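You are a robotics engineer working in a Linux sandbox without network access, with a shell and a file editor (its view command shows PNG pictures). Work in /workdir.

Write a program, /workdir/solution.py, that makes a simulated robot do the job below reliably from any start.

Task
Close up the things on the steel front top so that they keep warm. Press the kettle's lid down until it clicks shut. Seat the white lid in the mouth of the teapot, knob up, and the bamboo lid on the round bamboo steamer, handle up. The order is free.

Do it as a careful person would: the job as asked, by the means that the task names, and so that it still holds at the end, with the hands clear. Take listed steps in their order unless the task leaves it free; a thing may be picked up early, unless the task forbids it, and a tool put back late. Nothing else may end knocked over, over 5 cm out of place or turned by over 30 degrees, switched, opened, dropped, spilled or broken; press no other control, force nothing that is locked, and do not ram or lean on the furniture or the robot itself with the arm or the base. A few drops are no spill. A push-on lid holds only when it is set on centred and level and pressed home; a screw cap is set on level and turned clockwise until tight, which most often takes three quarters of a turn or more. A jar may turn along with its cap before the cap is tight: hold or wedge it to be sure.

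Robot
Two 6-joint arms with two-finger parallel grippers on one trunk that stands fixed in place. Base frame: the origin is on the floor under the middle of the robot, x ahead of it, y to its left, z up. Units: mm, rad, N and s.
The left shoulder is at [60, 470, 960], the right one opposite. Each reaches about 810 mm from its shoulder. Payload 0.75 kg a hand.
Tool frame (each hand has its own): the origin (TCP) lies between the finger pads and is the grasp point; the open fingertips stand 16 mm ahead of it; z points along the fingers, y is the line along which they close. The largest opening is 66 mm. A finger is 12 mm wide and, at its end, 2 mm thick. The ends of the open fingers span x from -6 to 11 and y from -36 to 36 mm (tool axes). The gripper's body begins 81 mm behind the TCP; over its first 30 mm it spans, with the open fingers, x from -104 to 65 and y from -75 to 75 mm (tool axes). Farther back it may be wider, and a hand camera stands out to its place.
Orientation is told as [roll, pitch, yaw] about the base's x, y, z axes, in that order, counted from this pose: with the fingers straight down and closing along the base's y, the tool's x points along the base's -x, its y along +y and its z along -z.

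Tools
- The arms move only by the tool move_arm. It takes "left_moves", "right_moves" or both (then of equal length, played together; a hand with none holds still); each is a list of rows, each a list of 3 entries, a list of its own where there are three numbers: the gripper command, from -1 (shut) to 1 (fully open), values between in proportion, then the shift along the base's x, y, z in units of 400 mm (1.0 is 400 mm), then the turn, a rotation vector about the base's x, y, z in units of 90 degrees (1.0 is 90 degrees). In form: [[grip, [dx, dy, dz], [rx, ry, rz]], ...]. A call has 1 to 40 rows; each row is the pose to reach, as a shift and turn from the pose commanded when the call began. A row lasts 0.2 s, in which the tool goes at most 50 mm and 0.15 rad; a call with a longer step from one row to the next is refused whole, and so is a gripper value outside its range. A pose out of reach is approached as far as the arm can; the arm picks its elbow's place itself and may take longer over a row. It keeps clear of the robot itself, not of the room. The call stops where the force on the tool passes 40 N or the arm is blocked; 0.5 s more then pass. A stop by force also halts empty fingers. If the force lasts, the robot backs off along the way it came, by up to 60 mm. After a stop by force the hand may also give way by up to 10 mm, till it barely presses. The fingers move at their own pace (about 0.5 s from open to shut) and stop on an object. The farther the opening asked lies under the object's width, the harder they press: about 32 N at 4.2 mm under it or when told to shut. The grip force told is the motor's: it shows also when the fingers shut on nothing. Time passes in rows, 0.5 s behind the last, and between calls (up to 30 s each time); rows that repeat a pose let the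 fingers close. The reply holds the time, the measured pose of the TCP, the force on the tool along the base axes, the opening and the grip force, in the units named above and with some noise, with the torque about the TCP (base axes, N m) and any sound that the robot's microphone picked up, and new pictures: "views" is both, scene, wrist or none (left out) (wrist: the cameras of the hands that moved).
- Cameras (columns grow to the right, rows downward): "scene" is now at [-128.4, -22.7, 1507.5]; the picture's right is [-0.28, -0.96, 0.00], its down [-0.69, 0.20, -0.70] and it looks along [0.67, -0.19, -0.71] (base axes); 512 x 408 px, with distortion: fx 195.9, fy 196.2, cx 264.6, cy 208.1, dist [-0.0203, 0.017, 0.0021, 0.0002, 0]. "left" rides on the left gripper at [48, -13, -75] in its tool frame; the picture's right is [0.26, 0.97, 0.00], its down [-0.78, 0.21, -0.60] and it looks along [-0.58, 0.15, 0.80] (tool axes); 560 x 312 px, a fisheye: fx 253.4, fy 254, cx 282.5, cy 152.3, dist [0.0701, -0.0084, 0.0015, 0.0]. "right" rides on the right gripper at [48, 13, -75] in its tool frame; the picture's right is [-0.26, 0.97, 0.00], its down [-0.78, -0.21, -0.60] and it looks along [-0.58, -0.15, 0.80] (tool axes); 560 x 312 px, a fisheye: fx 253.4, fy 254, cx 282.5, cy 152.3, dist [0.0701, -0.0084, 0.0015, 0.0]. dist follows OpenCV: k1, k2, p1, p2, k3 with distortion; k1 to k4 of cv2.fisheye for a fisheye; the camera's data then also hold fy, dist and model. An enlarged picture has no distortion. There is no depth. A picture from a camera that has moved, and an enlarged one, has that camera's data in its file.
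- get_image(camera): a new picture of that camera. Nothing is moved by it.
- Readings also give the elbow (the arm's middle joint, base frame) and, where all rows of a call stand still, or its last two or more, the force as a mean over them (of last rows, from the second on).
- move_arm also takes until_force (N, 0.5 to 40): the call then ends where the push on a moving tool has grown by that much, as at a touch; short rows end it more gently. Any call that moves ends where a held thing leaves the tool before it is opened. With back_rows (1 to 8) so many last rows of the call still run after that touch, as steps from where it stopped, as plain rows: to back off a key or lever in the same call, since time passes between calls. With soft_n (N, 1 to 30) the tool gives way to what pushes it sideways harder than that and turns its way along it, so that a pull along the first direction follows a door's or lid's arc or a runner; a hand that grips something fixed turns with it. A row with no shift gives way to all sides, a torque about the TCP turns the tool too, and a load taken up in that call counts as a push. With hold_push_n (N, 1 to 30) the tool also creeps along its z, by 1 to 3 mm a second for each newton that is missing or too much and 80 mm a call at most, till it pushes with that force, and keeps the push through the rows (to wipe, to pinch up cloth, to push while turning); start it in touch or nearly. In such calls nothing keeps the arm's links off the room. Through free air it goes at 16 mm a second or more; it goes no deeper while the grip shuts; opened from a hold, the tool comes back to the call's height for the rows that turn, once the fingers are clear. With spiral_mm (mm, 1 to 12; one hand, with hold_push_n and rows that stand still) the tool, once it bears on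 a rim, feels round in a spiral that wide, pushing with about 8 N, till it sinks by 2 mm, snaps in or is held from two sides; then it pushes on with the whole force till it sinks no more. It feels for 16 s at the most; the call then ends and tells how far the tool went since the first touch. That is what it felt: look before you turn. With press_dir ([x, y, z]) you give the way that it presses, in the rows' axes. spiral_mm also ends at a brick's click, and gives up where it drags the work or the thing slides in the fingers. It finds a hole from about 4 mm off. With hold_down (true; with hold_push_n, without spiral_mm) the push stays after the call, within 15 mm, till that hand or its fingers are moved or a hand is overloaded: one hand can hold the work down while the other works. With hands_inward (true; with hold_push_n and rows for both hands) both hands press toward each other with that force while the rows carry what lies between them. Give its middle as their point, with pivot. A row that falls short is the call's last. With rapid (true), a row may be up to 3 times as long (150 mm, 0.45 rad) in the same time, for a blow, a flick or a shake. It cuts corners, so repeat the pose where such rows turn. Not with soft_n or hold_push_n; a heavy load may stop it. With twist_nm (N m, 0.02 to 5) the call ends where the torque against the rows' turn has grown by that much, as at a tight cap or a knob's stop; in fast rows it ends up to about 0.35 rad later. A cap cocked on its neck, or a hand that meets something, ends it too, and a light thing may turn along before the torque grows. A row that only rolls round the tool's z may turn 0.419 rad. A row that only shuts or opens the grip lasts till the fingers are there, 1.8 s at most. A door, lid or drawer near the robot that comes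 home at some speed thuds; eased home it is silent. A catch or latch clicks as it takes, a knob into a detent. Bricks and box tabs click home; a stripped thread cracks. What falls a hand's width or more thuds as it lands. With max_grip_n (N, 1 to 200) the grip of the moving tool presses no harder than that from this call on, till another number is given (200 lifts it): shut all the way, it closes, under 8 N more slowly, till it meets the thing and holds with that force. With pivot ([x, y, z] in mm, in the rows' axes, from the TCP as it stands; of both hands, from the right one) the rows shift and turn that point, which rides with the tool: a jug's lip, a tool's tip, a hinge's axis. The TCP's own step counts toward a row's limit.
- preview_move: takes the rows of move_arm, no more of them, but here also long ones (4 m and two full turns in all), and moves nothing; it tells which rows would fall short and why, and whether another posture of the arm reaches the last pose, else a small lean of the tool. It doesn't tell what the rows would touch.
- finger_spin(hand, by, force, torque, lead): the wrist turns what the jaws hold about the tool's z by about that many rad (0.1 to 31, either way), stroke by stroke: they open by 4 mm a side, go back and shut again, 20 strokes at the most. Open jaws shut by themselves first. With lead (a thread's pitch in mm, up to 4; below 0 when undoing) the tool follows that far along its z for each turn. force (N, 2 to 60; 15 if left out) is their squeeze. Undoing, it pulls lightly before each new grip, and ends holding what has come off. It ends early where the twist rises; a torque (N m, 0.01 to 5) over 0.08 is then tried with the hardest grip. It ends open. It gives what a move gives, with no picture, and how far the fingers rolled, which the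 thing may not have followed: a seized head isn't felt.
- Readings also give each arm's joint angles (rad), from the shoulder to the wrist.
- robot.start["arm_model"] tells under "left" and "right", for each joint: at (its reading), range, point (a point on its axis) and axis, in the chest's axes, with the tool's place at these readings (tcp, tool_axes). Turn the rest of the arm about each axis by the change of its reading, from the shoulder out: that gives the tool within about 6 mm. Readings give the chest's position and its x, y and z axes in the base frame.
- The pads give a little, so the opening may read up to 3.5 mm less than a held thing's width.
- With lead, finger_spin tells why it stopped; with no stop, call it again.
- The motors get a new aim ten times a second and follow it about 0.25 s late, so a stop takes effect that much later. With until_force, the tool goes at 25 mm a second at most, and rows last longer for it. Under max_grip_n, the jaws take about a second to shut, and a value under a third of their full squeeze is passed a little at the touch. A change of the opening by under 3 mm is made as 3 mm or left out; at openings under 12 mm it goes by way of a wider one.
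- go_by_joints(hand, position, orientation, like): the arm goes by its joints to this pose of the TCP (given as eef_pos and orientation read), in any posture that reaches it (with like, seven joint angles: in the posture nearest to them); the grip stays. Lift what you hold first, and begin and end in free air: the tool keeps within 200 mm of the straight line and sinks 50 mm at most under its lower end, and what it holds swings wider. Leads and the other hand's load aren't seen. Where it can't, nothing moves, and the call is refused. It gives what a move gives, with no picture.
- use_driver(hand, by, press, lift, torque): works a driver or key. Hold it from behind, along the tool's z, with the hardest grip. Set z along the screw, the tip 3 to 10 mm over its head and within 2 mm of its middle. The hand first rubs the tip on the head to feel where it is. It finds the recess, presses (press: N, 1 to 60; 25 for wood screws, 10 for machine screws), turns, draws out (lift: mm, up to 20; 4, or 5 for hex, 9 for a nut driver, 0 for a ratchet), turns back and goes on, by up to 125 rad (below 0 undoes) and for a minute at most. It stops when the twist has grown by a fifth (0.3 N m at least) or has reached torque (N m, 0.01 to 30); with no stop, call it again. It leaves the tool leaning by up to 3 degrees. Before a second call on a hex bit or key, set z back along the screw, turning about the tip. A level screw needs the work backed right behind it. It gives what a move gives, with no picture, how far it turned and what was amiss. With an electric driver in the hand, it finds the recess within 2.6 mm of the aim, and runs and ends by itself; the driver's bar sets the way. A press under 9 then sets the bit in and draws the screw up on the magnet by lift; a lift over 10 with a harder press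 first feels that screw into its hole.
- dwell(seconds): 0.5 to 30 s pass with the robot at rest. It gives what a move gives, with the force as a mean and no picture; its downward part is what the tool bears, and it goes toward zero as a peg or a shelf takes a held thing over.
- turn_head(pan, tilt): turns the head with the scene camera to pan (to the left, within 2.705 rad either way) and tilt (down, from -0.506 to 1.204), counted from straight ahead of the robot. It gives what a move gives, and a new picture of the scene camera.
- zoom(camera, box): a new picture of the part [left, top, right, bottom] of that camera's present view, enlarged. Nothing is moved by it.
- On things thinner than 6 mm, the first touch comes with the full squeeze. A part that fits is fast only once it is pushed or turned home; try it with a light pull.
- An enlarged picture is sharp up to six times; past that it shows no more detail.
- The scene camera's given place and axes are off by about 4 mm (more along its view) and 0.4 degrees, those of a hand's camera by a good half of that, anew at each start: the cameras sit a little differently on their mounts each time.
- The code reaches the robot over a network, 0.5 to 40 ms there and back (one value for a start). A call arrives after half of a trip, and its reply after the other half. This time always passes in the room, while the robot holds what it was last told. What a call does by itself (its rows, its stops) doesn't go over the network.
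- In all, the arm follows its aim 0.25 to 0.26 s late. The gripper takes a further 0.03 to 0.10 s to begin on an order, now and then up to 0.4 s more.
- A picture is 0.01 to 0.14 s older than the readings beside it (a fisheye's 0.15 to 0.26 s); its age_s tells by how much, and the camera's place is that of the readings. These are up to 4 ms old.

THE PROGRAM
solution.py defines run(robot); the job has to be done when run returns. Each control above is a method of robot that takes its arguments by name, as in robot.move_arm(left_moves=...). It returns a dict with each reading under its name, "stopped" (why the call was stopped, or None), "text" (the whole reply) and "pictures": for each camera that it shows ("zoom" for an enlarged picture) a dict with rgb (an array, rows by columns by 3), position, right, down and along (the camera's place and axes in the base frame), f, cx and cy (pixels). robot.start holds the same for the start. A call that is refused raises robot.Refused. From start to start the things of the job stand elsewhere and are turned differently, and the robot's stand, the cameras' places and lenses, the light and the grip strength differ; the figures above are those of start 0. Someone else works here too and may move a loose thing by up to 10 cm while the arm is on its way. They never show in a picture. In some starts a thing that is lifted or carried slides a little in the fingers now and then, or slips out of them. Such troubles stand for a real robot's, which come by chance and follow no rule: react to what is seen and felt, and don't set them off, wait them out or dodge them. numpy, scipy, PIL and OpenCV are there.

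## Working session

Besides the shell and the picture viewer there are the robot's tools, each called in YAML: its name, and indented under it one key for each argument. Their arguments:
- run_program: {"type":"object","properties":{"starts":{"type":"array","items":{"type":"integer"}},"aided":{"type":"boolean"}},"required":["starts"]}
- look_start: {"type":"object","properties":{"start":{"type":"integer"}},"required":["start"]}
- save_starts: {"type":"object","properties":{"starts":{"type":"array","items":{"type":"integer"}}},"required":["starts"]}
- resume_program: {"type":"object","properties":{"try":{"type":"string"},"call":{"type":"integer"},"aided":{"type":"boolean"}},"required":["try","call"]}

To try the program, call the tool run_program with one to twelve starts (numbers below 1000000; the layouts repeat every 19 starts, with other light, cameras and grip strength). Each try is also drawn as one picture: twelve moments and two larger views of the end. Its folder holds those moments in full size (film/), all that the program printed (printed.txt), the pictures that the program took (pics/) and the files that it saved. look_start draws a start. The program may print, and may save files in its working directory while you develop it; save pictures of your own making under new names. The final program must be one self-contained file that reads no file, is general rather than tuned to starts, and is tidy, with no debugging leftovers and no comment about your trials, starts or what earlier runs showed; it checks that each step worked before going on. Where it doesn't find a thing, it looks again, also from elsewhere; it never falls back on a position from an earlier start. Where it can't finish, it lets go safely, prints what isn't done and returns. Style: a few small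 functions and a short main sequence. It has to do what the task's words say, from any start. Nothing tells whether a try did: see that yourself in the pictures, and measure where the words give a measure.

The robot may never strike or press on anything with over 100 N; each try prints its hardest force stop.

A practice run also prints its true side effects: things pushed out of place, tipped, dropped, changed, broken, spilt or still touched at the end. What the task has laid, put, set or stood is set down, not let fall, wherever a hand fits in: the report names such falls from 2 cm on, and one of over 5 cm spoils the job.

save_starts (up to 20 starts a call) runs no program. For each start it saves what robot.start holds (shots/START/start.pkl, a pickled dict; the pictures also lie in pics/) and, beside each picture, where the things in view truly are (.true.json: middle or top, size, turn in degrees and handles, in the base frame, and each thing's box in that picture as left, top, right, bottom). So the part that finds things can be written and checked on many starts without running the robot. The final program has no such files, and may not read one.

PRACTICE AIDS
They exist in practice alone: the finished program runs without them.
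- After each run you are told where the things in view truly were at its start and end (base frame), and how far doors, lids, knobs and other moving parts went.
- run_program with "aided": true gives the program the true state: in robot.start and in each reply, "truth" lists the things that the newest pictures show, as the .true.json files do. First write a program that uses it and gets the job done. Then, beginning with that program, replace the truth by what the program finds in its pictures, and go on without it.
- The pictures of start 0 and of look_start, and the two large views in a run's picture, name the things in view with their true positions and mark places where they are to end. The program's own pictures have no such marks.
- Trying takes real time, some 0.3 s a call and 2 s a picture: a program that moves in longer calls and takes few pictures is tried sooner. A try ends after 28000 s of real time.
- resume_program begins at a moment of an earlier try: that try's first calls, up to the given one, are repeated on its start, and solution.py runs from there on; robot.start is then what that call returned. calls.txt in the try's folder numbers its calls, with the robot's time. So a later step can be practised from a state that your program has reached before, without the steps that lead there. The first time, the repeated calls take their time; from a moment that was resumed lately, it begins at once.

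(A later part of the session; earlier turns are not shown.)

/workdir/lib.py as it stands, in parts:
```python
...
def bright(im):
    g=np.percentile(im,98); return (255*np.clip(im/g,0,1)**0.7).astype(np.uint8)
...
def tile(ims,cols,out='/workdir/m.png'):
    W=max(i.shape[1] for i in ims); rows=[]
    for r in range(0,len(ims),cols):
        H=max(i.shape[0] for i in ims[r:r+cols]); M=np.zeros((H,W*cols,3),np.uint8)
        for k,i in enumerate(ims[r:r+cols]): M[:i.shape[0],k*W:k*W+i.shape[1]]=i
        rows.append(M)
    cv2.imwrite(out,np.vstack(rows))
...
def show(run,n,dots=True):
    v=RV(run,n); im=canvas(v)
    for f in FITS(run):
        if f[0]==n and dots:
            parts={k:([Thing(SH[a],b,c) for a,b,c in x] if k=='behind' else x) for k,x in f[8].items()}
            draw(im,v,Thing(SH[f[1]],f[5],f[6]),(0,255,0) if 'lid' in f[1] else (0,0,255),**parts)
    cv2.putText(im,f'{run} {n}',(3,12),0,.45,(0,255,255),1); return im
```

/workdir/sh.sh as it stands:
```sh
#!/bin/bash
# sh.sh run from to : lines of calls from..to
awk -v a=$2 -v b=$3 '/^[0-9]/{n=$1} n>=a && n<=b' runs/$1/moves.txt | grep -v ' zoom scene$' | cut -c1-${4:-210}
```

```bash
cd /workdir && ./sh.sh 015_start12 50 130 170 | grep -v "turned\| zoom \(left\|right\)$\|get_ \(left\|right\)$" | cut -c1-180 | head -170
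```

```text
50 move [teapot lid [543, 87, 929]/0] L n8 d[0. 0. 0.] -> [537.5 90.3 953.1] [ 0 -33 -15] F[ 8 -10 18] w18.4 hold_push_n=12 press_dir=[0, 0, -1]
51 move L n4 d[0. 0. 0.] -> [537.4 90.2 953.3] [ 0 -33 -15] F[ 2 -2 2] w40.4
52 move L n16 d[-13.1 3.6 46. ] -> [521.8 95.2 986.8] [ 0 -32 -15] F[ 3 -2 6] w40.4
   # c053 teapot lid [540.3  84.4 900.6] lean [-2.6  5. ] m0.60 off guess [-0.6 -1.4  0.7]
   # c053 teapot [544.   77.9 789.4] lean [-3.   4.7] m0.67 off guess [-0.3  0.1  0. ]
   # off [ 2.2 -2.5  0.9] lean [-0.4  0.5 -0.1] TRUE [ 3. -2.  0.] tilt 0
54 move R n14 d[ 0. 0. 89.] -> [ 417.2 -32.5 1113.6] [ 0 -43 48] F[3 2 6] w66.0
55 move R n28 d[-127.2 -487.5 36.4] -> [ 291. -518.4 1149.9] [ 1 -10 0] F[ 8 -5 9] w66.0
   # RESULT the teapot's lid True
56 move L n17 d[-101.8 0. 123.2] -> [ 421.6 94.9 1102.8] [ 1 -31 -16] F[ 4 -4 2] w40.4
57 move L n26 d[-131.6 425.1 47.2] -> [ 290.5 520.5 1157.3] [ -1 -10 1] F[ 8 4 10] w40.4
58 turn pan=-0.1 tilt=0.8
   # c059 bamboo steamer [ 443.6 -181.6  802.5] lean [-0.2 -0.1] m0.57 off guess [-1.4 -1.6  2.5]
   # c060 steamer lid [ 511.4 -202.   781.5] lean [ 0.9 -0.4] m0.47 off guess [ 11.4  -7.  -18.5]
   # c061 steamer lid [ 499.8 -417.8  803.2] lean [-0.3  0.1] m0.91 off guess [-0.2  2.2  3.2]
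62 move R n24 d[ 216.7 45.5 -109.9] -> [ 503.5 -475.9 1039.5] [ 0 -21 96] F[-18 3 -7] w66.0
63 move R n15 d[ 4.2 3. -110.5] -> [ 505.2 -472.7 927.7] [ 0 -20 96] F[-12 1 -1] w66.0
   # c064 steamer lid [ 491.5 -415.5  799.5] lean [0.  0.4] m0.70 off guess [-11.3   4.2  -0.5]
   # miss [-13.9  58.6 -58.4]
65 move R n13 d[-13. 49.6 -40.5] -> [ 495.8 -423.6 890.9] [ -1 -20 97] F[ 3 -1 7] w45.0
   # c066 steamer lid [ 497.8 -413.6  799.3] lean [-0.2  0.3] m0.56 off guess [ 6.4  1.9 -0.3]
   # miss [  1.6  11.2 -21.9]
67 move R n11 d[ 1.6 11.2 -21.9] -> [ 497.6 -412.4 869.3] [ 0 -20 96] F[ 2 -1 5] w45.0
   # c068 steamer lid [ 499.8 -412.7  799.9] lean [0.4 0.4] m0.53 off guess [2.  0.9 0.6]
   # miss [2.5 1.1 0.3]
69 move R n10 d[2.5 1.1 0.3] -> [ 498.7 -410.3 869.3] [ -1 -20 96] F[ 3 -1 4] w45.0
   # c070 steamer lid [ 500.7 -412.5  800. ] lean [0.4 0.7] m0.54 off guess [0.9 0.2 0.1]
   # miss [ 2.3 -0.6  0.5]
71 move R n6 d[ -0.1 -0.1 -10.5] -> [ 498.9 -409.7 859.5] [ 0 -20 96] F[3 0 5] w45.0
   # miss [ 2.  -1.3 -1.7]
72 move R n4 d[0. 0. 0.] -> [ 498.8 -409.7 858.2] [ 0 -20 96] F[ 4 -2 7] w7.5
73 move [steamer lid [442, -179, 927]/3] R n26 d[-52.3 228. 98.6] -> [ 447.9 -182. 957.9] [ -1 -19 36] F[2 0 5] w7.5
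74 move [steamer lid [441, -179, 925]/3] L n27 d[ -9. -499.5 -133.4] -> [ 276.8 20.6 1022. ] [ 1 -43 -59] F[-7 10 -2] w66.0
   # c075 bamboo steamer [ 439.6 -176.6  798.6] lean [1.2 0.6] m0.46 off guess [-6.2  5.7 -1.4]
   # c076 bamboo steamer [ 441.  -176.5  798. ] lean [1.2 0.5] m0.50 off guess [ 1.4  0.1 -0.6]
77 move [steamer lid [441, -179, 924]/3] L n16 d[-79.6 104.6 69.3] -> [ 200.1 126.1 1096. ] [ 0 -44 -59] F[ 0 -1 7] w66.0
   # c078 bamboo steamer [ 434.3 -177.9  795.3] lean [1.5 0. ] m0.39 off guess [-11.5   4.3  -4.7]
79 zoom [steamer lid [441, -179, 923]/3] left
   # c079 bamboo steamer [ 436.6 -177.7  796.2] lean [1.2 0.4] m0.39 off guess [2.3 0.2 0.9]
80 move [steamer lid [441, -177, 923]/4] R n11 d[-1.4 0.3 -1.1] -> [ 446.3 -180.6 953.9] [ 0 -20 37] F[-1 -1 3] w7.5
81 move [steamer lid [440, -177, 922]/4] L n15 d[ 81.4 -105.1 -72.1] -> [ 280.7 25.7 1016. ] [ 0 -42 -60] F[-5 11 0] w66.0
   # c082 bamboo steamer [ 440.6 -177.3  798.1] lean [1.3 0.5] m0.47 off guess [-5.2  4.9 -1.9]
   # c083 bamboo steamer [ 441.8 -176.9  798.3] lean [1.2 0.5] m0.48 off guess [1.1 0.5 0.2]
84 move [steamer lid [440, -177, 921]/4] L n17 d[-83.5 99.5 75.3] -> [ 198.6 118.9 1101. ] [ 0 -44 -59] F[1 0 7] w66.0
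   # c085 bamboo steamer [ 433.7 -177.   796.4] lean [0.9 0.2] m0.39 off guess [-12.    5.3  -3.6]
   # c086 bamboo steamer [ 436.1 -177.8  795.4] lean [1.3 0.3] m0.38 off guess [ 2.4 -0.8 -1. ]
87 move [steamer lid [440, -179, 927]/4] R n11 d[ 0.2 -1.1 2.9] -> [ 445.7 -182.6 958.1] [ 0 -20 37] F[ 0 -1 4] w7.5
88 move [steamer lid [439, -179, 926]/4] L n14 d[ 82.9 -97.9 -77.1] -> [ 280.2 24.8 1016.5] [ 0 -42 -60] F[-6 13 -5] w66.0
   # c089 bamboo steamer [ 440.5 -177.   797.7] lean [1.3 0.3] m0.48 off guess [-5.3  5.3 -2.3]
   # c090 bamboo steamer [ 441.8 -176.7  798.1] lean [1.2 0.5] m0.51 off guess [1.3 0.4 0.4]
91 zoom [steamer lid [439, -179, 925]/4] left
   # c091 steamer lid [ 438.4 -175.3  897.9] lean [ 1.5 -2.8] m0.64 off guess [-1.3  2.6 -0.1]
   # c091 bamboo steamer [ 441.4 -176.8  798.2] lean [1.2 0.5] m0.47 off guess [-0.4 -0.2  0.1]
   # off [-5.1  0.7 36.1] lean [ 3.3  0.3 -0.1] TRUE [-5.  0. 36.] tilt 4
92 move [steamer lid [447, -180, 906]/1] R n13 d[ 4.4 2. -19.7] -> [ 452.4 -182.7 937.4] [ -3 -18 38] F[-1 -1 2] w7.5
   # c093 steamer lid [ 446.1 -177.6  878.7] lean [1.  0.4] m0.64 off guess [0.7 0.7 1.5]
   # c093 bamboo steamer [ 441.6 -176.8  798.4] lean [1.1 0.5] m0.47 off guess [0.2 0.1 0.1]
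   # off [ 2.9 -1.5 16.9] lean [ 0.1 -0.2 -0. ] TRUE [ 3. -1. 17.] tilt 1
94 move [steamer lid [443, -178, 909]/1] R n11 d[-2.9 1.5 -0.3] -> [ 448.8 -179.9 940.1] [ -3 -19 38] F[2 0 5] w7.5
   # c095 steamer lid [ 442.3 -174.7  881.6] lean [1.  0.2] m0.62 off guess [-0.2  0.   0.2]
   # c095 bamboo steamer [ 441.4 -176.6  798.5] lean [1.1 0.5] m0.47 off guess [-0.1  0.1  0.1]
   # off [-0.8  1.1 19.6] lean [ 0.4 -0.1 -0. ] TRUE [-1.  1. 20.] tilt 1
96 move [steamer lid [444, -175, 893]/3] [bamboo steamer [444, -178, 836]/0] R n11 d[ -0. -0. -23.6] -> [ 450.2 -177.8 923.7] [ -3 -20 38] F[ 3 2 16] w7.5
   # c097 steamer lid [ 442.2 -172.1  865.8] lean [ 2.8 -1. ] m0.72 off guess [-1.5  0.6  0.6]
   # c097 bamboo steamer [ 440.7 -174.5  799.5] lean [ 1.6 -0. ] m0.37 off guess [-0.8  2.2  1. ]
   # off [-0.4  2.4  2.9] lean [ 1.   1.2 -0. ] TRUE [0. 3. 4.] tilt 3
98 move L n17 d[-83. 100.4 74.8] -> [ 198.8 122.6 1099.3] [ -1 -44 -59] F[1 0 8] w66.0
   # c099 bamboo steamer [ 432.9 -174.7  797.3] lean [1.9 0.1] m0.44 off guess [-12.9   7.6  -2.7]
   # c100 bamboo steamer [ 435.6 -175.6  794.8] lean [ 2.3 -0.9] m0.32 off guess [ 2.6 -0.9 -2.6]
101 move L n23 d[ 91.2 397.4 50.7] -> [ 290.8 520.9 1144.7] [-1 -9 0] F[8 4 9] w66.0
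102 move [steamer lid [495, -419, 898]/3] R n26 d[ 48.6 -231.9 15. ] -> [ 495.4 -413.2 930.2] [ 0 -19 96] F[ 3 -1 5] w7.5
103 move [steamer lid [499, -415, 907]/3] R n10 d[3.4 3.5 8.5] -> [ 498.8 -409.3 939.5] [ -1 -19 96] F[ 2 -1 4] w7.5
104 move [steamer lid [500, -414, 837]/2] R n14 d[ 0. -0.4 -69.3] -> [ 499.2 -408.2 869.5] [ -1 -20 97] F[ 3 -1 5] w7.5
105 move [steamer lid [500, -413, 826]/0] R n8 d[ -0.4 -1.5 -13.3] -> [ 498.8 -407.8 858.3] [ -1 -20 97] F[ 4 -1 8] w7.5
106 move [steamer lid [490, -413, 826]/0] R n4 d[0. 0. 0.] -> [ 498.7 -407.7 857.5] [ -1 -20 97] F[-7 0 4] w44.5
   # RESULT the steamer's lid False
107 move R n18 d[-78.7 0. 252.5] -> [ 425.7 -409.5 1099.1] [ 1 -20 96] F[16 -2 7] w44.5
108 move R n25 d[-135.7 -110.5 50.9] -> [ 286.7 -518.6 1160.1] [ -2 -10 1] F[6 2 9] w44.5
109 turn pan=-0.1 tilt=0.8
   # c110 bamboo steamer [ 443.7 -180.7  802.7] lean [-0.2 -0.1] m0.57 off guess [-1.3 -0.7  2.7]
   # c111 steamer lid [ 495.2 -196.6  805.3] lean [0.1 0. ] m0.51 off guess [ 0.2 -1.6  5.3]
   # c112 steamer lid [ 489.9 -415.6  803.1] lean [-0.3  0.1] m0.92 off guess [-0.1 -0.6  3.1]
113 move R n24 d[ 207.3 47.7 -120.1] -> [ 490.7 -473.4 1037.5] [ 1 -21 92] F[-16 3 -8] w65.5
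114 move R n15 d[ 3.3 2.5 -108.5] -> [ 492.9 -471.5 927.4] [ 0 -20 92] F[-9 1 1] w65.5
   # c115 steamer lid [ 481.4 -413.3  799.4] lean [0.1 0.4] m0.68 off guess [-11.4   4.2  -0.6]
   # miss [-11.5  59.6 -58.2]
116 move R n13 d[-11.2 50.6 -40.4] -> [ 483. -421.1 890.7] [ -1 -20 92] F[ 2 -2 6] w44.5
   # c117 steamer lid [ 488.1 -410.8  799.3] lean [-0.1  0.8] m0.54 off guess [ 6.8  2.5 -0.1]
   # miss [  5.   12.1 -21.7]
118 move R n11 d[ 5. 12.1 -21.7] -> [ 489.4 -407.6 869. ] [ 0 -20 92] F[ 2 -1 5] w44.5
   # c119 steamer lid [ 489.8 -411.   799.6] lean [-0.1  0.6] m0.53 off guess [ 1.7 -0.3  0.4]
   # miss [ 0.2 -1.9  0.4]
120 move R n6 d[ 0. -0.1 -10.6] -> [ 488.5 -407.3 858.6] [ 0 -20 92] F[ 1 -2 5] w44.5
   # miss [ 1.1 -2.3 -1.2]
121 move [steamer lid [489, -413, 826]/0] R n4 d[0. 0. 0.] -> [ 488.5 -406.7 858.3] [ 0 -20 92] F[ 2 -1 5] w7.4
122 move [steamer lid [441, -180, 925]/2] R n26 d[-41.8 225.8 98.5] -> [ 447.7 -182. 955.4] [ -1 -19 37] F[2 1 6] w7.5
123 move [steamer lid [440, -180, 923]/2] L n26 d[ -9.2 -499.2 -120.8] -> [ 278.7 22.2 1025.6] [ 1 -43 -60] F[-5 6 2] w66.0
   # c124 bamboo steamer [ 439.8 -176.1  798.2] lean [1.3 0.5] m0.45 off guess [-6.2  5.3 -1.8]
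   # c125 bamboo steamer [ 441.3 -175.9  798. ] lean [1.2 0.5] m0.51 off guess [ 1.5  0.1 -0.2]
126 zoom [steamer lid [440, -180, 922]/2] left
   # c126 steamer lid [ 439.1 -176.1  894.5] lean [ 1.5 -1.3] m0.68 off guess [-1.7  1.3 -1.3]
   # c126 bamboo steamer [ 441.3 -175.9  798.1] lean [1.2 0.5] m0.50 off guess [0.  0.1 0.1]
   # off [-4.2 -1.1 32.8] lean [ 1.8  0.3 -0. ] TRUE [-4. -2. 33.] tilt 2
127 move [steamer lid [444, -180, 908]/1] R n13 d[ 3.6 2.5 -16.4] -> [ 450.4 -182.1 939.1] [ -2 -19 37] F[2 0 4] w7.5
   # c128 steamer lid [ 442.8 -177.3  880.7] lean [ 1.1 -0.1] m0.70 off guess [0.8 0.5 2.5]
   # c128 bamboo steamer [ 441.2 -175.9  798.2] lean [1.1 0.5] m0.49 off guess [-0.1 -0.   0.1]
   # off [-0.  -2.2 19. ] lean [ 0.6  0.  -0. ] TRUE [ 0. -2. 19.] tilt 1
129 move [steamer lid [446, -175, 904]/1] R n11 d[-0. 2.1 -2.5] -> [ 452.6 -176.5 934.9] [ -2 -19 37] F[-1 -2 2] w7.5
   # c130 steamer lid [ 445.  -171.7  876. ] lean [1.1 0.3] m0.71 off guess [-0.1  0.  -0.4]
   # c130 bamboo steamer [ 441.4 -175.7  798.1] lean [1.1 0.5] m0.48 off guess [ 0.2  0.2 -0. ]
   # off [ 2.   3.3 14.5] lean [ 0.3  0.  -0. ] TRUE [ 2.  3. 15.] tilt 1
```

```bash
cd /workdir && python3 - <<'E'
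from lib import *
ims=[show('015_start12',91),show('015_start12',97)]
for run,n in (('012_start3',50),('012_start3',84)):
    im=show(run,n,False); ims.append(cv2.resize(im[60:312,150:430],None,fx=2,fy=2,interpolation=cv2.INTER_CUBIC))
im=bright(cv2.imread('shots/0/pics/000_scene.png')); ims.append(cv2.resize(im[60:220,320:490],None,fx=3.3,fy=3.3,interpolation=cv2.INTER_CUBIC))
ims.append(show('015_start12',9,False))
tile(ims,3)
E
ls runs/015_start12/film
```

```text
00_0s.png
01_23s.png
02_42s.png
03_71s.png
04_91s.png
05_119s.png
06_147s.png
07_196s.png
08_241s.png
09_288s.png
10_345s.png
11_418s.pngTraceback (most recent call last):
  File "<stdin>", line 6, in <module>
  File "/workdir/lib.py", line 44, in show
    v=RV(run,n); im=canvas(v)
  File "/workdir/lib.py", line 39, in RV
    v=V(f'/workdir/runs/{run}/c{n:03d}.png')
  File "/workdir/lib.py", line 6, in V
    def V(f): return View(pic(f))
                          ~~~^^^
  File "/workdir/lib.py", line 5, in pic
    p=json.load(open(f[:-4]+'.json')); p['rgb']=cv2.imread(f)[:,:,::-1].copy(); return p
                ~~~~^^^^^^^^^^^^^^^^
FileNotFoundError: [Errno 2] No such file or directory: '/workdir/runs/015_start12/c009.json'
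```

View /workdir/m.png

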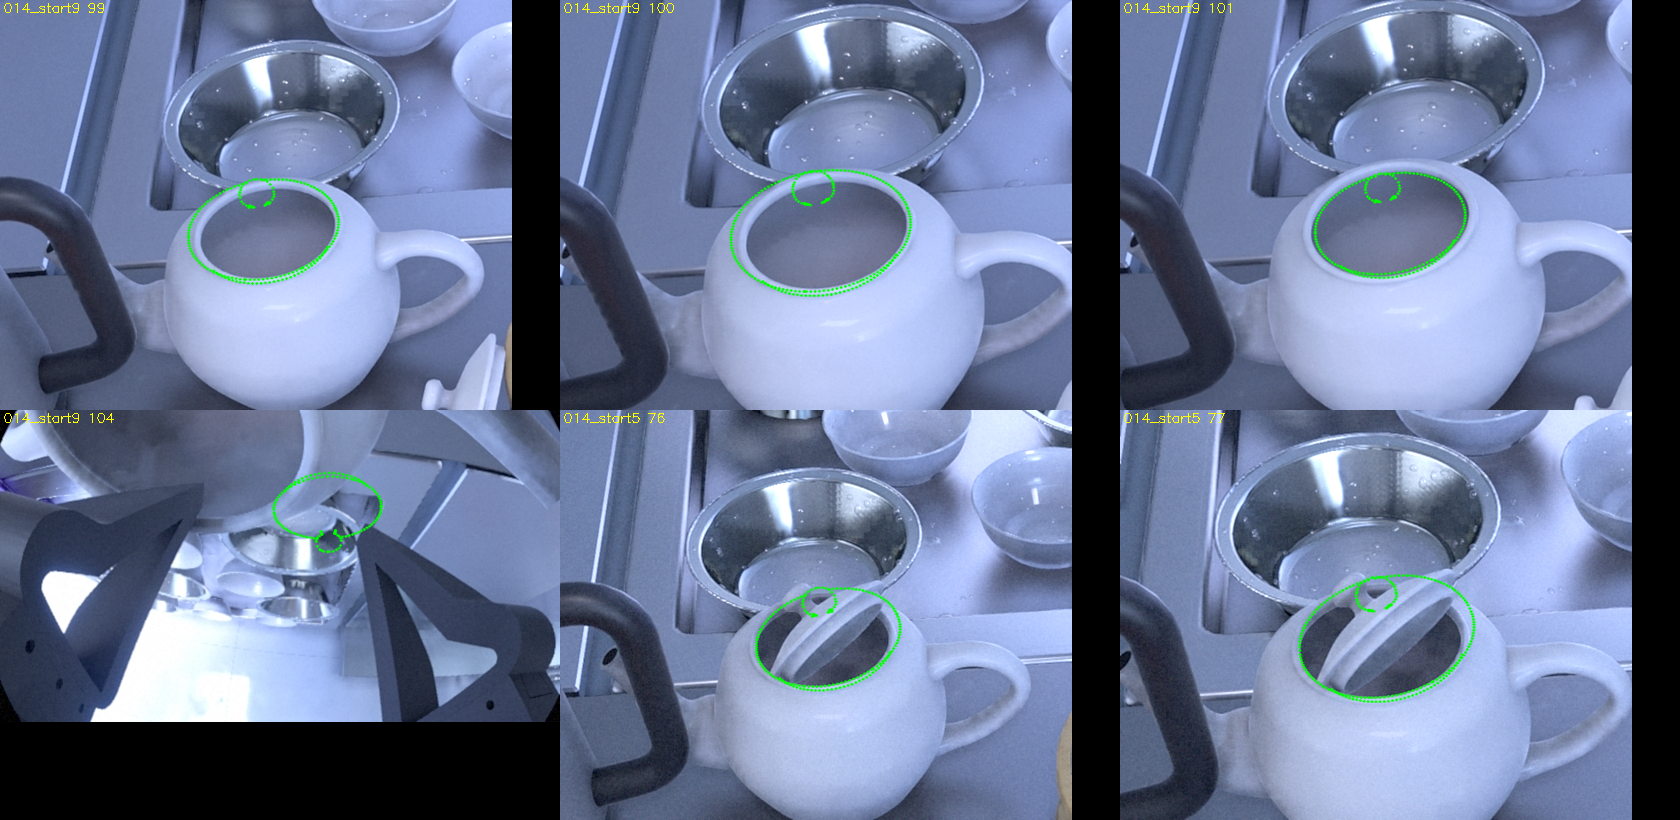

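```bash
cd /workdir && ls && cat build.sh && cat p1.py p2.py
```

```text
D1.pkl
D2.pkl
D3.pkl
a.txt
all.png
b.txt
br.sh
build.sh
core_m.py
core_v.py
dev.py
f1.py
f2.py
f3.py
f4.py
f5.py
g1.pkl
g1.py
g2.py
g3.py
g4.py
kin.py
kin2.py
kin3.py
kin4.py
lib.py
m.png
m1.py
m2.png
m2.py
mont.py
old
p1.py
p2.py
p3.py
p4.py
p5.py
pics
runs
sh.sh
shapes.py
shots
solution.py
start0
tab.py
tab2.py
v.py
vis.py
why.py
ws.py
#!/bin/bash
cd /workdir
if [ "$1" = final ]; then cat p1.py p2.py p3.py p4.py p5.py | grep -v '#DBG' > solution.py; else cat p1.py p2.py p3.py p4.py dev.py p5.py > solution.py; fi
python3 -c "import solution" && wc -l solution.py
"""Shut the kettle, then seat the lids of the teapot and the steamer."""
from dataclasses import dataclass

import cv2
import numpy as np
from scipy.spatial.transform import Rotation

TOP = 800.0                       # height of the steel top
UP, STILL = np.array([0.0, 0.0, 1.0]), np.zeros(3)
TOOL_DOWN = np.diag([-1.0, 1.0, -1.0])


# ---------------------------------------------------------------- geometry

def spin(vector):
    return Rotation.from_rotvec(vector).as_matrix()


def unit(vectors):
    return vectors / (np.linalg.norm(vectors, axis=-1, keepdims=True) + 1e-12)


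def swing(a, b):
    """The rotation vector that takes direction a to direction b."""
    axis = np.cross(a, b)
    return unit(axis) * np.arctan2(np.linalg.norm(axis), a @ b)


def aim(heading, tilt):
    """Tool axes for fingers that lean from straight down by tilt toward heading (degrees)."""
    return Rotation.from_euler('yz', [-tilt, heading], degrees=True).as_matrix() @ TOOL_DOWN


def bearing(vector):
    return np.degrees(np.arctan2(vector[1], vector[0]))


class Shape:
    """A round body given by its (radius, height) profile, with thin parts as wires."""

    def __init__(self, profile, creases=(), wires=()):
        self.profile, self.creases = np.array(profile, float), creases
        self.wires = [np.array(wire, float) for wire in wires]
        self.radius, self.height = self.profile.max(axis=0)
        section = np.vstack([self.profile, [-5, self.profile[-1, 1]], [-5, self.profile[0, 1]]])
        solid = cv2.fillPoly(np.zeros((1000, 500), np.uint8), [np.int32((section + 10) * 4 + .5)], 1)
        self.solid = cv2.erode(solid, np.ones((5, 5), np.uint8))

    def hides(self, points, eye):
        """Which points the body hides from the eye (all in the body's frame)."""
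        rays = points[:, None] + unit(eye - points)[:, None] * np.arange(2, 220, 2.0)[:, None]
        rows = np.clip((rays[..., 2] + 10) * 4 + .5, 0, 999).astype(int)
        cols = np.clip((np.hypot(rays[..., 0], rays[..., 1]) + 10) * 4 + .5, 0, 499).astype(int)
        return self.solid[rows, cols].any(axis=1)

    def rings(self, eye, gap):
        """Points and tangents of the round body's outline and creases."""
        steps = np.diff(self.profile, axis=0)
        normals = unit(steps[:, ::-1] * [1, -1])
        away, toward = np.hypot(*eye[:2]), np.arctan2(eye[1], eye[0])
        rows = []
        for i, ((r, z), (nr, nz)) in enumerate(zip(self.profile, normals)):
            if i and r:
                angles = np.arange(-np.pi, np.pi, gap / r)
                sight = np.stack([away * np.cos(angles) - r, np.full_like(angles, eye[2] - z)])
                before, after = normals[i - 1:i + 1] @ sight
                seen = (before * after < 0) | ((i in self.creases) & (before > 0))
                rows += [(r, z, a, 0, 0, 1) for a in angles[seen]]
            if nr > 0 and abs(cosine := (r - nz * (eye[2] - z) / nr) / away) < 1:
                count = int(np.linalg.norm(steps[i]) / gap + .7)
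                rows += [(*(self.profile[i] + steps[i] * (k + .5) / count), side * np.arccos(cosine), *steps[i], 0)
                         for k in range(count) for side in (1, -1)]
        r, z, angles, dr, dz, around = np.reshape(rows, (-1, 6)).T
        c, s = np.cos(angles + toward), np.sin(angles + toward)
        return np.stack([r * c, r * s, z], 1), np.stack([dr * c - around * s, dr * s + around * c, dz], 1)

    def strands(self, gap):
        """Points and tangents of the wires."""
        rows = [np.r_[a + (b - a) * (k + .5) / count, b - a] for wire in self.wires for a, b in zip(wire, wire[1:])
                for count in [int(np.linalg.norm(b - a) / gap + 1)] for k in range(count)]
        return np.hsplit(np.reshape(rows, (-1, 6)), 2)


class Thing:
    """A shape with the middle of its foot at place, turned by axes; match tells how well a picture bore it out."""

    def __init__(self, shape, place, axes=np.eye(3), match=0.0):
        self.shape, self.place, self.axes, self.match = shape, np.array(place, float), axes, match

    def at(self, x, y, z):
        return self.place + self.axes @ (x, y, z)

    def local(self, points):
        return (points - self.place) @ self.axes

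    def moved(self, shift, turn=(0, 0, 0)):
        return Thing(self.shape, self.place + shift, spin(turn) @ self.axes)

    def outline(self, eye, gap, body=True, wires=False, behind=()):
        """The visible outline as points and tangents in the base frame."""
        parts = [self.shape.rings(self.local(eye), gap)] * body + [self.shape.strands(gap)] * wires
        points, tangents = (np.vstack(part) @ self.axes.T for part in zip(*parts))
        points += self.place
        for other in (self, *behind):
            seen = ~other.shape.hides(other.local(points), other.local(eye))
            points, tangents = points[seen], tangents[seen]
        return points, unit(tangents)


STRAP = [(-21, 38), (-16, 49), (-13, 51), (13, 51), (16, 49), (21, 38)]
FINGER = [(-18.9, 37.8, -40), (0, 32.6, 15), (10.4, 32.7, 15), (17, 49, -20)]
WHITE_LID = Shape([(0, 0), (36.7, 0), (36.7, 7.5), (41.5, 7.5), (42.5, 8.5), (42.2, 10.2), (27.3, 17.8), (15, 21.3),
                   (6.8, 23.2), (5, 26.3), (5.2, 29), (9.3, 33), (9.4, 36), (8.2, 38.8), (6.5, 40), (0, 40)])
TEAPOT = Shape([(0, 0), (42.8, 0), (47.5, 5.5), (59.5, 25.2), (68.5, 46), (70, 68.8), (64.8, 90.2), (58.9, 104.4),
                (43, 115), (42, 118.2), (40.2, 119), (38.5, 117.5), (39.5, 111.8), (60, 70), (0, 10)], creases=[11])
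BAMBOO_LID = Shape([(0, 0), (90, 0), (90, 9), (100, 9), (100, 30), (96.3, 31.8), (60, 36), (0, 39)],
                   wires=[[(x, y, z) for x, z in STRAP] for y in (-4, 4)])
STEAMER = Shape([(0, 0), (99, 0), (100, 1), (100, 11.2), (97.6, 12.8), (97.6, 58.5), (100, 59.1), (100, 69.8),
                 (98.5, 71), (92.4, 71), (92, 20), (0, 20)], creases=[2, 3, 4, 7, 9])
KETTLE = Shape([(0, 0), (78, 0), (78, 14), (76, 15), (76, 50), (73, 100), (67, 150), (60, 194), (60, 198), (56, 198),
                (56, 150), (0, 150)], creases=[3],
               wires=[[(0, -60, 190), (0, -94, 193), (0, -112, 186), (0, -122, 171), (0, -133, 74), (0, -122, 50),
                       (0, -78, 28)],
                      [(0, -66, 169), (0, -90, 171), (0, -102, 164), (0, -111, 77), (0, -107, 66), (0, -76, 51)]])
FINGERS = Shape([(0, 0), (0, 0)], wires=[FINGER, np.multiply(FINGER, (1, -1, 1))])
```

```bash
cd /workdir && cat p3.py p4.py
```

```text
# ---------------------------------------------------------------- seeing

# How far a thing may be from a guess: along x, y and z (mm), and in tilt (degrees).
STANDING, FIRM, NEAR, ROUGH, LOOSE = (25, 25, 8, .5), (3, 3, 2, .3), (6, 6, 6, 3), (15, 15, 15, 3), (15, 15, 15, 9)


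class View:
    """A picture with its camera's pose."""

    def __init__(self, picture, offset=0.0):
        self.picture, self.cache = picture, {}
        self.eye = np.array(picture['position'], float) - offset
        self.axes = np.array([picture['right'], picture['down'], picture['along']], float).T
        self.size = np.array(picture['rgb'].shape[1::-1])

    def project(self, points):
        p = self.picture
        fisheye = p.get('model') == 'fisheye'
        x, y, z = np.moveaxis((points - self.eye) @ self.axes, -1, 0)
        r = np.hypot(x, y) + 1e-9
        bent = np.arctan2(r, z) if fisheye else r / np.maximum(z, 1e-3)
        k1, k2, k3 = p.get('dist', np.zeros(3))[:3]
        bent = bent * (1 + k1 * bent ** 2 + k2 * bent ** 4 + k3 * bent ** 6 * fisheye) / r
        return np.stack([p['cx'] + p['f'] * x * bent, p['cy'] + p.get('fy', p['f']) * y * bent], -1)

    def scale(self, place):
        """Pixels per millimetre at a place."""
        return self.picture['f'] / np.linalg.norm(place - self.eye)

    def box(self, place, half):
        """The part of the picture that reaches half (mm) round a place."""
        middle, size = np.clip(self.project(place), 0, self.size), half * self.scale(place)
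        return [int(v) for v in np.r_[np.maximum(middle - size, 0), np.minimum(middle + size, self.size)]]

    def trace(self, points, tangents):
        """Pixels and unit normals of an outline, and which of them lie in the picture."""
        pixels = self.project(points)
        normals = unit(self.project(points + .1 * tangents) - pixels)[..., ::-1] * [-1, 1]
        return pixels, normals, np.all((pixels > 2) & (pixels < self.size - 3), axis=-1)

    def slopes(self, pixels, normals, blur):
        """The colour slope across and along an outline, in units of the picture's grain."""
        if blur not in self.cache:
            image = cv2.GaussianBlur(np.sqrt(self.picture['rgb'] + np.float32(10)), (0, 0), blur)
            gx, gy = cv2.Sobel(image, -1, 1, 0), cv2.Sobel(image, -1, 0, 1)
            grain = np.median(np.sqrt((gx ** 2 + gy ** 2).sum(-1))) + .1 / blur
            self.cache[blur] = gx / grain, gy / grain
        gx, gy = (cv2.remap(g, np.float32(pixels), None, cv2.INTER_LINEAR) for g in self.cache[blur])
        nx, ny = np.float32(normals[..., :1]), np.float32(normals[..., 1:])
        return np.linalg.norm(gx * nx + gy * ny, axis=-1), np.linalg.norm(gx * ny - gy * nx, axis=-1)

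    def support(self, thing, shifts, blur, **parts):
        """How well edges bear out a thing's outline at each shift."""
        points, tangents = thing.outline(self.eye, max(thing.shape.radius / 15, 2) if parts.get('body', True) else 2, **parts)
        pixels, normals, inside = self.trace(points + shifts[:, None], tangents)
        if not len(points):
            return np.zeros(len(shifts))
        across, along = self.slopes(pixels, normals, blur)
        votes = np.tanh(np.maximum(across - 2 * along, 0) / 3) * inside
        return votes.sum(-1) / np.sqrt(np.maximum(inside.sum(-1), .6 * len(points)))

    def edges(self, pixels, normals, reach):
        """Offset and weight of the likeliest edge near each outline pixel."""
        offsets = np.arange(-reach, reach + .1, .5)
        probes = pixels[:, None] + normals[:, None] * offsets[:, None]
        across, along = self.slopes(probes, normals[:, None], 1.2 if reach < 5 else 2.0)
        left, mid, right = across[:, :-2], across[:, 1:-1], across[:, 2:]
        strength = np.maximum(mid - 2 * along[:, 1:-1], 0) * ((mid > left) & (mid >= right))
        best = np.arange(len(pixels)), np.argmax(np.sqrt(strength) * np.exp(-(offsets[1:-1] / reach) ** 2), axis=1)
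        shift = np.clip((left - right)[best] / np.minimum((left - 2 * mid + right)[best], -1e-6), -1, 1) / 4
        return offsets[1:-1][best[1]] + shift, np.tanh(strength[best] / 2.5)


def fit(view, guess, slack, state, **parts):
    """Pull a thing's outline onto the picture's edges, beginning at a shift and tilt (state) from the guess."""
    prior = 4 / spread(slack) ** 2
    thing, gap = guess.moved(state[:3], (*state[3:], 0)), max(3 / view.scale(guess.place), 1)
    for reach in (8, 8, 6, 5, 4, 3, 2.5, 2, 2):
        points, tangents = thing.outline(view.eye, gap, **parts)
        pixels, normals, inside = view.trace(points, tangents)
        if inside.sum() < 20:
            return guess.moved(0)
        points, pixels, normals = points[inside], pixels[inside], normals[inside]
        offsets, weights = view.edges(pixels, normals, reach)
        pull = np.stack([((view.project(points + .01 * e) - pixels) * normals).sum(1) * 100 for e in np.eye(3)], 1)
        jacobian = np.hstack([pull, np.cross(points - thing.place, pull)[:, :2]])
        step = np.zeros(5)
        for _ in range(5):
            weighted = jacobian.T * weights / (1 + ((offsets - jacobian @ step) * 4 / reach) ** 2)
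            step = np.linalg.solve(weighted @ jacobian + np.diag(prior), weighted @ offsets - prior * state)
        state = state + step
        thing = guess.moved(state[:3], (*state[3:], 0))
        thing.match = (weights * (abs(offsets - jacobian @ step) < 1.2)).sum() / max(len(points), .6 * len(inside))
    return thing


def spread(slack):
    return np.r_[slack[:3], np.radians([slack[3], slack[3]])]


def grid(half, step):
    line = np.arange(-half, half + step / 2, step)
    return np.array([(x, y, 0) for x in line for y in line])


def peaks(places, scores, apart, count):
    """The indices of the best scores at places that lie apart."""
    chosen = []
    for _ in range(count):
        chosen.append(np.argmax(scores))
        scores = np.where(np.linalg.norm(places - places[chosen[-1]], axis=1) > apart, scores, -1)
    return chosen


def best(things):
    return max(things, key=lambda thing: thing.match)


def scatter(thing, slack, count):
    """The thing, and so many poses round it."""
    draws = np.random.default_rng(0).normal(size=(count, 5)) * spread(slack) * .7
    return [thing] + [thing.moved(draw[:3], (*draw[3:], 0)) for draw in draws]


def seek(view, guesses, half, slack, **parts):
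    """Fit a thing that shows within half (mm) of where one of the guesses would."""
    step, starts = half / 10, []
    blur = 2.0 if step * view.scale(guesses[0].place) < 3.5 else 3.5
    for guess in guesses:
        shifts = grid(half, step) @ spin(swing(UP, view.eye - guess.place)).T
        scores = view.support(guess, shifts, blur, **parts)
        starts += [(scores[k], guess, np.r_[shifts[k], 0, 0]) for k in peaks(shifts, scores, 2.5 * step, 3)]
    starts.sort(key=lambda start: -start[0])
    found = best(fit(view, guess, slack, state, **parts) for _, guess, state in starts[:8])
    SHOW(view, guesses[0], found, parts)  #DBG
    return found


def turned(view, thing):
    """The thing, turned about its own axis so that its wires fit the picture."""
    turns = [thing.moved(0, thing.axes[:, 2] * angle) for angle in np.radians(np.arange(0, 360, 4))]
    scores = [view.support(turn, grid(3, 1.5), 1.2, body=False, wires=True).max() for turn in turns]
    found = turns[np.argmax(scores)]
    found.match = thing.match
    NOTE('turned', round(bearing(found.axes[:, 0])), np.round(max(scores), 2), np.round(np.median(scores), 2))  #DBG
    return found


# ---------------------------------------------------------------- the robot

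class Arm:
    """One arm with its hand camera."""

    PLAY = np.array([12, 65, 0, 45, 15, 25, 15]) / 1000     # a little over each joint's dead band (rad)

    def __init__(self, robot, side):
        self.robot, self.side, self.sign = robot, side, 1 if side == 'left' else -1
        self.shoulder = np.array([60, 470 * self.sign, 960])
        self.reading, self.opening, self.clicked = robot.start, 66, False
        self.wide = View(robot.start['pictures'][side])
        fingers = seek(self.wide, [Thing(FINGERS, self.place, self.axes)], 7, (5, 5, 5, .05), wires=True)
        self.mount = (fingers.place - self.place) @ self.axes * (fingers.match > .5)    # the camera's error of place

    def read(self, name):
        return np.array(self.reading[f'{self.side}_{name}'])

    @property
    def place(self):
        return self.read('eef_pos')

    @property
    def axes(self):
        return Rotation.from_euler('xyz', self.read('orientation')).as_matrix() @ TOOL_DOWN

    @property
    def holding(self):
        return self.opening == 0 and self.read('grip_width') > 3

    def takeup(self):
        """The upward shift and turn of the tool that carries every joint back across its dead band."""
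        model, now, poses = self.robot.start['arm_model'][self.side], self.read('joint angles'), []
        roll = np.copysign(1, now[4])
        for angles in (now, now - self.PLAY * [1, 1, 1, 1, roll, -1, -roll]):
            turn, origin = np.eye(3), np.zeros(3)
            for angle, at, point, axis in zip(angles, model['at'], model['point'], model['axis']):
                joint = spin(np.array(axis) * (angle - at))
                turn, origin = turn @ joint, origin + turn @ (point - joint @ point)
            poses.append((origin + turn @ model['tcp'], turn))
        return np.r_[poses[1][0] - poses[0][0], Rotation.from_matrix(poses[1][1] @ poses[0][1].T).as_rotvec()]

    def move(self, stops, paces, **options):
        """Go through shifts and turns from the present command and come to rest. True if nothing stopped it."""
        rows = []
        for a, b, pace in zip([np.zeros(6), *stops], stops, paces):
            count = max(np.linalg.norm((b - a)[:3]) / pace, np.linalg.norm((b - a)[3:]) / .11, 1)
            rows += list(np.linspace(a, b, min(int(np.ceil(count)), 26) + 1)[1:])
        moves = [[self.opening / 33 - 1, (row[:3] / 400).tolist(), (row[3:] / (np.pi / 2)).tolist()]
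                 for row in rows + rows[-1:] * 3]
        self.reading = self.robot.move_arm(**{f'{self.side}_moves': moves[:40]}, **options)
        self.clicked |= 'click' in self.reading['text']
        return not self.reading['stopped']

    def step(self, shift, pace, **options):
        return self.move([np.r_[shift, STILL]], [pace], **options)

    def way(self, place, axes):
        """The shift and turn that lead to a pose."""
        return np.r_[place - self.place, Rotation.from_matrix(axes @ self.axes.T).as_rotvec()]

    def hop(self, shift, turn=STILL, pace=30, via=0):
        """Shift and turn the tool, arriving from above, so that the joints always end at one side of their play."""
        takeup, move = self.takeup(), np.r_[shift, turn]
        return self.move([takeup + via, takeup + move, takeup + move, move], [22, pace, pace, 16])

    def go(self, place, axes, within=25, pace=30, via=0):
        """Bring the tool to a pose. True if nothing stopped it."""
        for _ in range(3):
            if not self.hop(*np.split(self.way(place, axes), 2), pace, via):
                return False
            if np.linalg.norm(place - self.place) < within:
                break
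            via = 0
        return True

    def grip(self, opening):
        self.opening = opening
        self.step(STILL, 1)

    def park(self):
        """Rise clear of the things and wait at the side, out of the head's view."""
        if self.place[2] < 1080:
            self.go(np.r_[min(self.place[0], 420), self.place[1], 1110], self.axes, 40)
        if np.linalg.norm((place := np.array([290, 520 * self.sign, 1150])) - self.place) > 40:
            self.go(place, aim(0, 10), 40)

    def view(self):
        self.wide = View(self.robot.get_image(camera=self.side)['pictures'][self.side], self.axes @ self.mount)
        return self.wide

    def zoom(self, vessel):
        """An enlarged picture of a vessel's mouth."""
        box = self.wide.box(vessel.at(0, 0, vessel.shape.height), vessel.shape.radius * .7 + 60)
        return View(self.robot.zoom(camera=self.side, box=box)['pictures']['zoom'], self.axes @ self.mount)


class Head:
    """The scene camera."""

    def __init__(self, robot):
        self.robot, self.wide = robot, View(robot.start['pictures']['scene'])

    def glances(self):
        """Look at the top, and each time round from a new angle."""
        for pan in (-.1, .25, -.45):
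            self.wide = View(self.robot.turn_head(pan=pan, tilt=.8)['pictures']['scene'])
            yield pan

    def inspect(self, guesses, half=15, slack=STANDING):
        """Fit a thing in an enlarged picture of where it is thought to be."""
        shape = guesses[0].shape
        middles = np.array([guess.at(0, 0, shape.height / 2) for guess in guesses])
        size = np.ptp(middles, axis=0).max() / 2 + max(shape.radius, shape.height * .8) * 1.3 + 45
        view = View(self.robot.zoom(camera='scene', box=self.wide.box(middles.mean(0), size))['pictures']['zoom'])
        thing = seek(view, guesses, half, slack)
        height = min(guesses, key=lambda guess: np.linalg.norm(guess.place - thing.place)).place[2]
        ray = thing.at(0, 0, shape.height / 2) - view.eye
        thing.place += ray * (height - thing.place[2]) / ray[2]     # the height is surer than the distance seen
        return turned(view, thing) if shape.wires else thing

    def find(self, shape, enough):
        """The best fit of a shape that stands on the top; the search ends at a match that is good enough."""
        tiles = [np.array([x, y, TOP]) for x in (370, 590) for y in range(-550, 551, 220)]
        shifts, found = grid(110, 5), []
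        scores = np.hstack([self.wide.support(Thing(shape, tile), shifts, .8) for tile in tiles])
        places = np.vstack([tile + shifts for tile in tiles])
        for spot in places[peaks(places, scores, 50, 4)]:
            found.append(self.inspect([Thing(shape, spot)]))
            if found[-1].match > enough:
                break
        return best(found)
```

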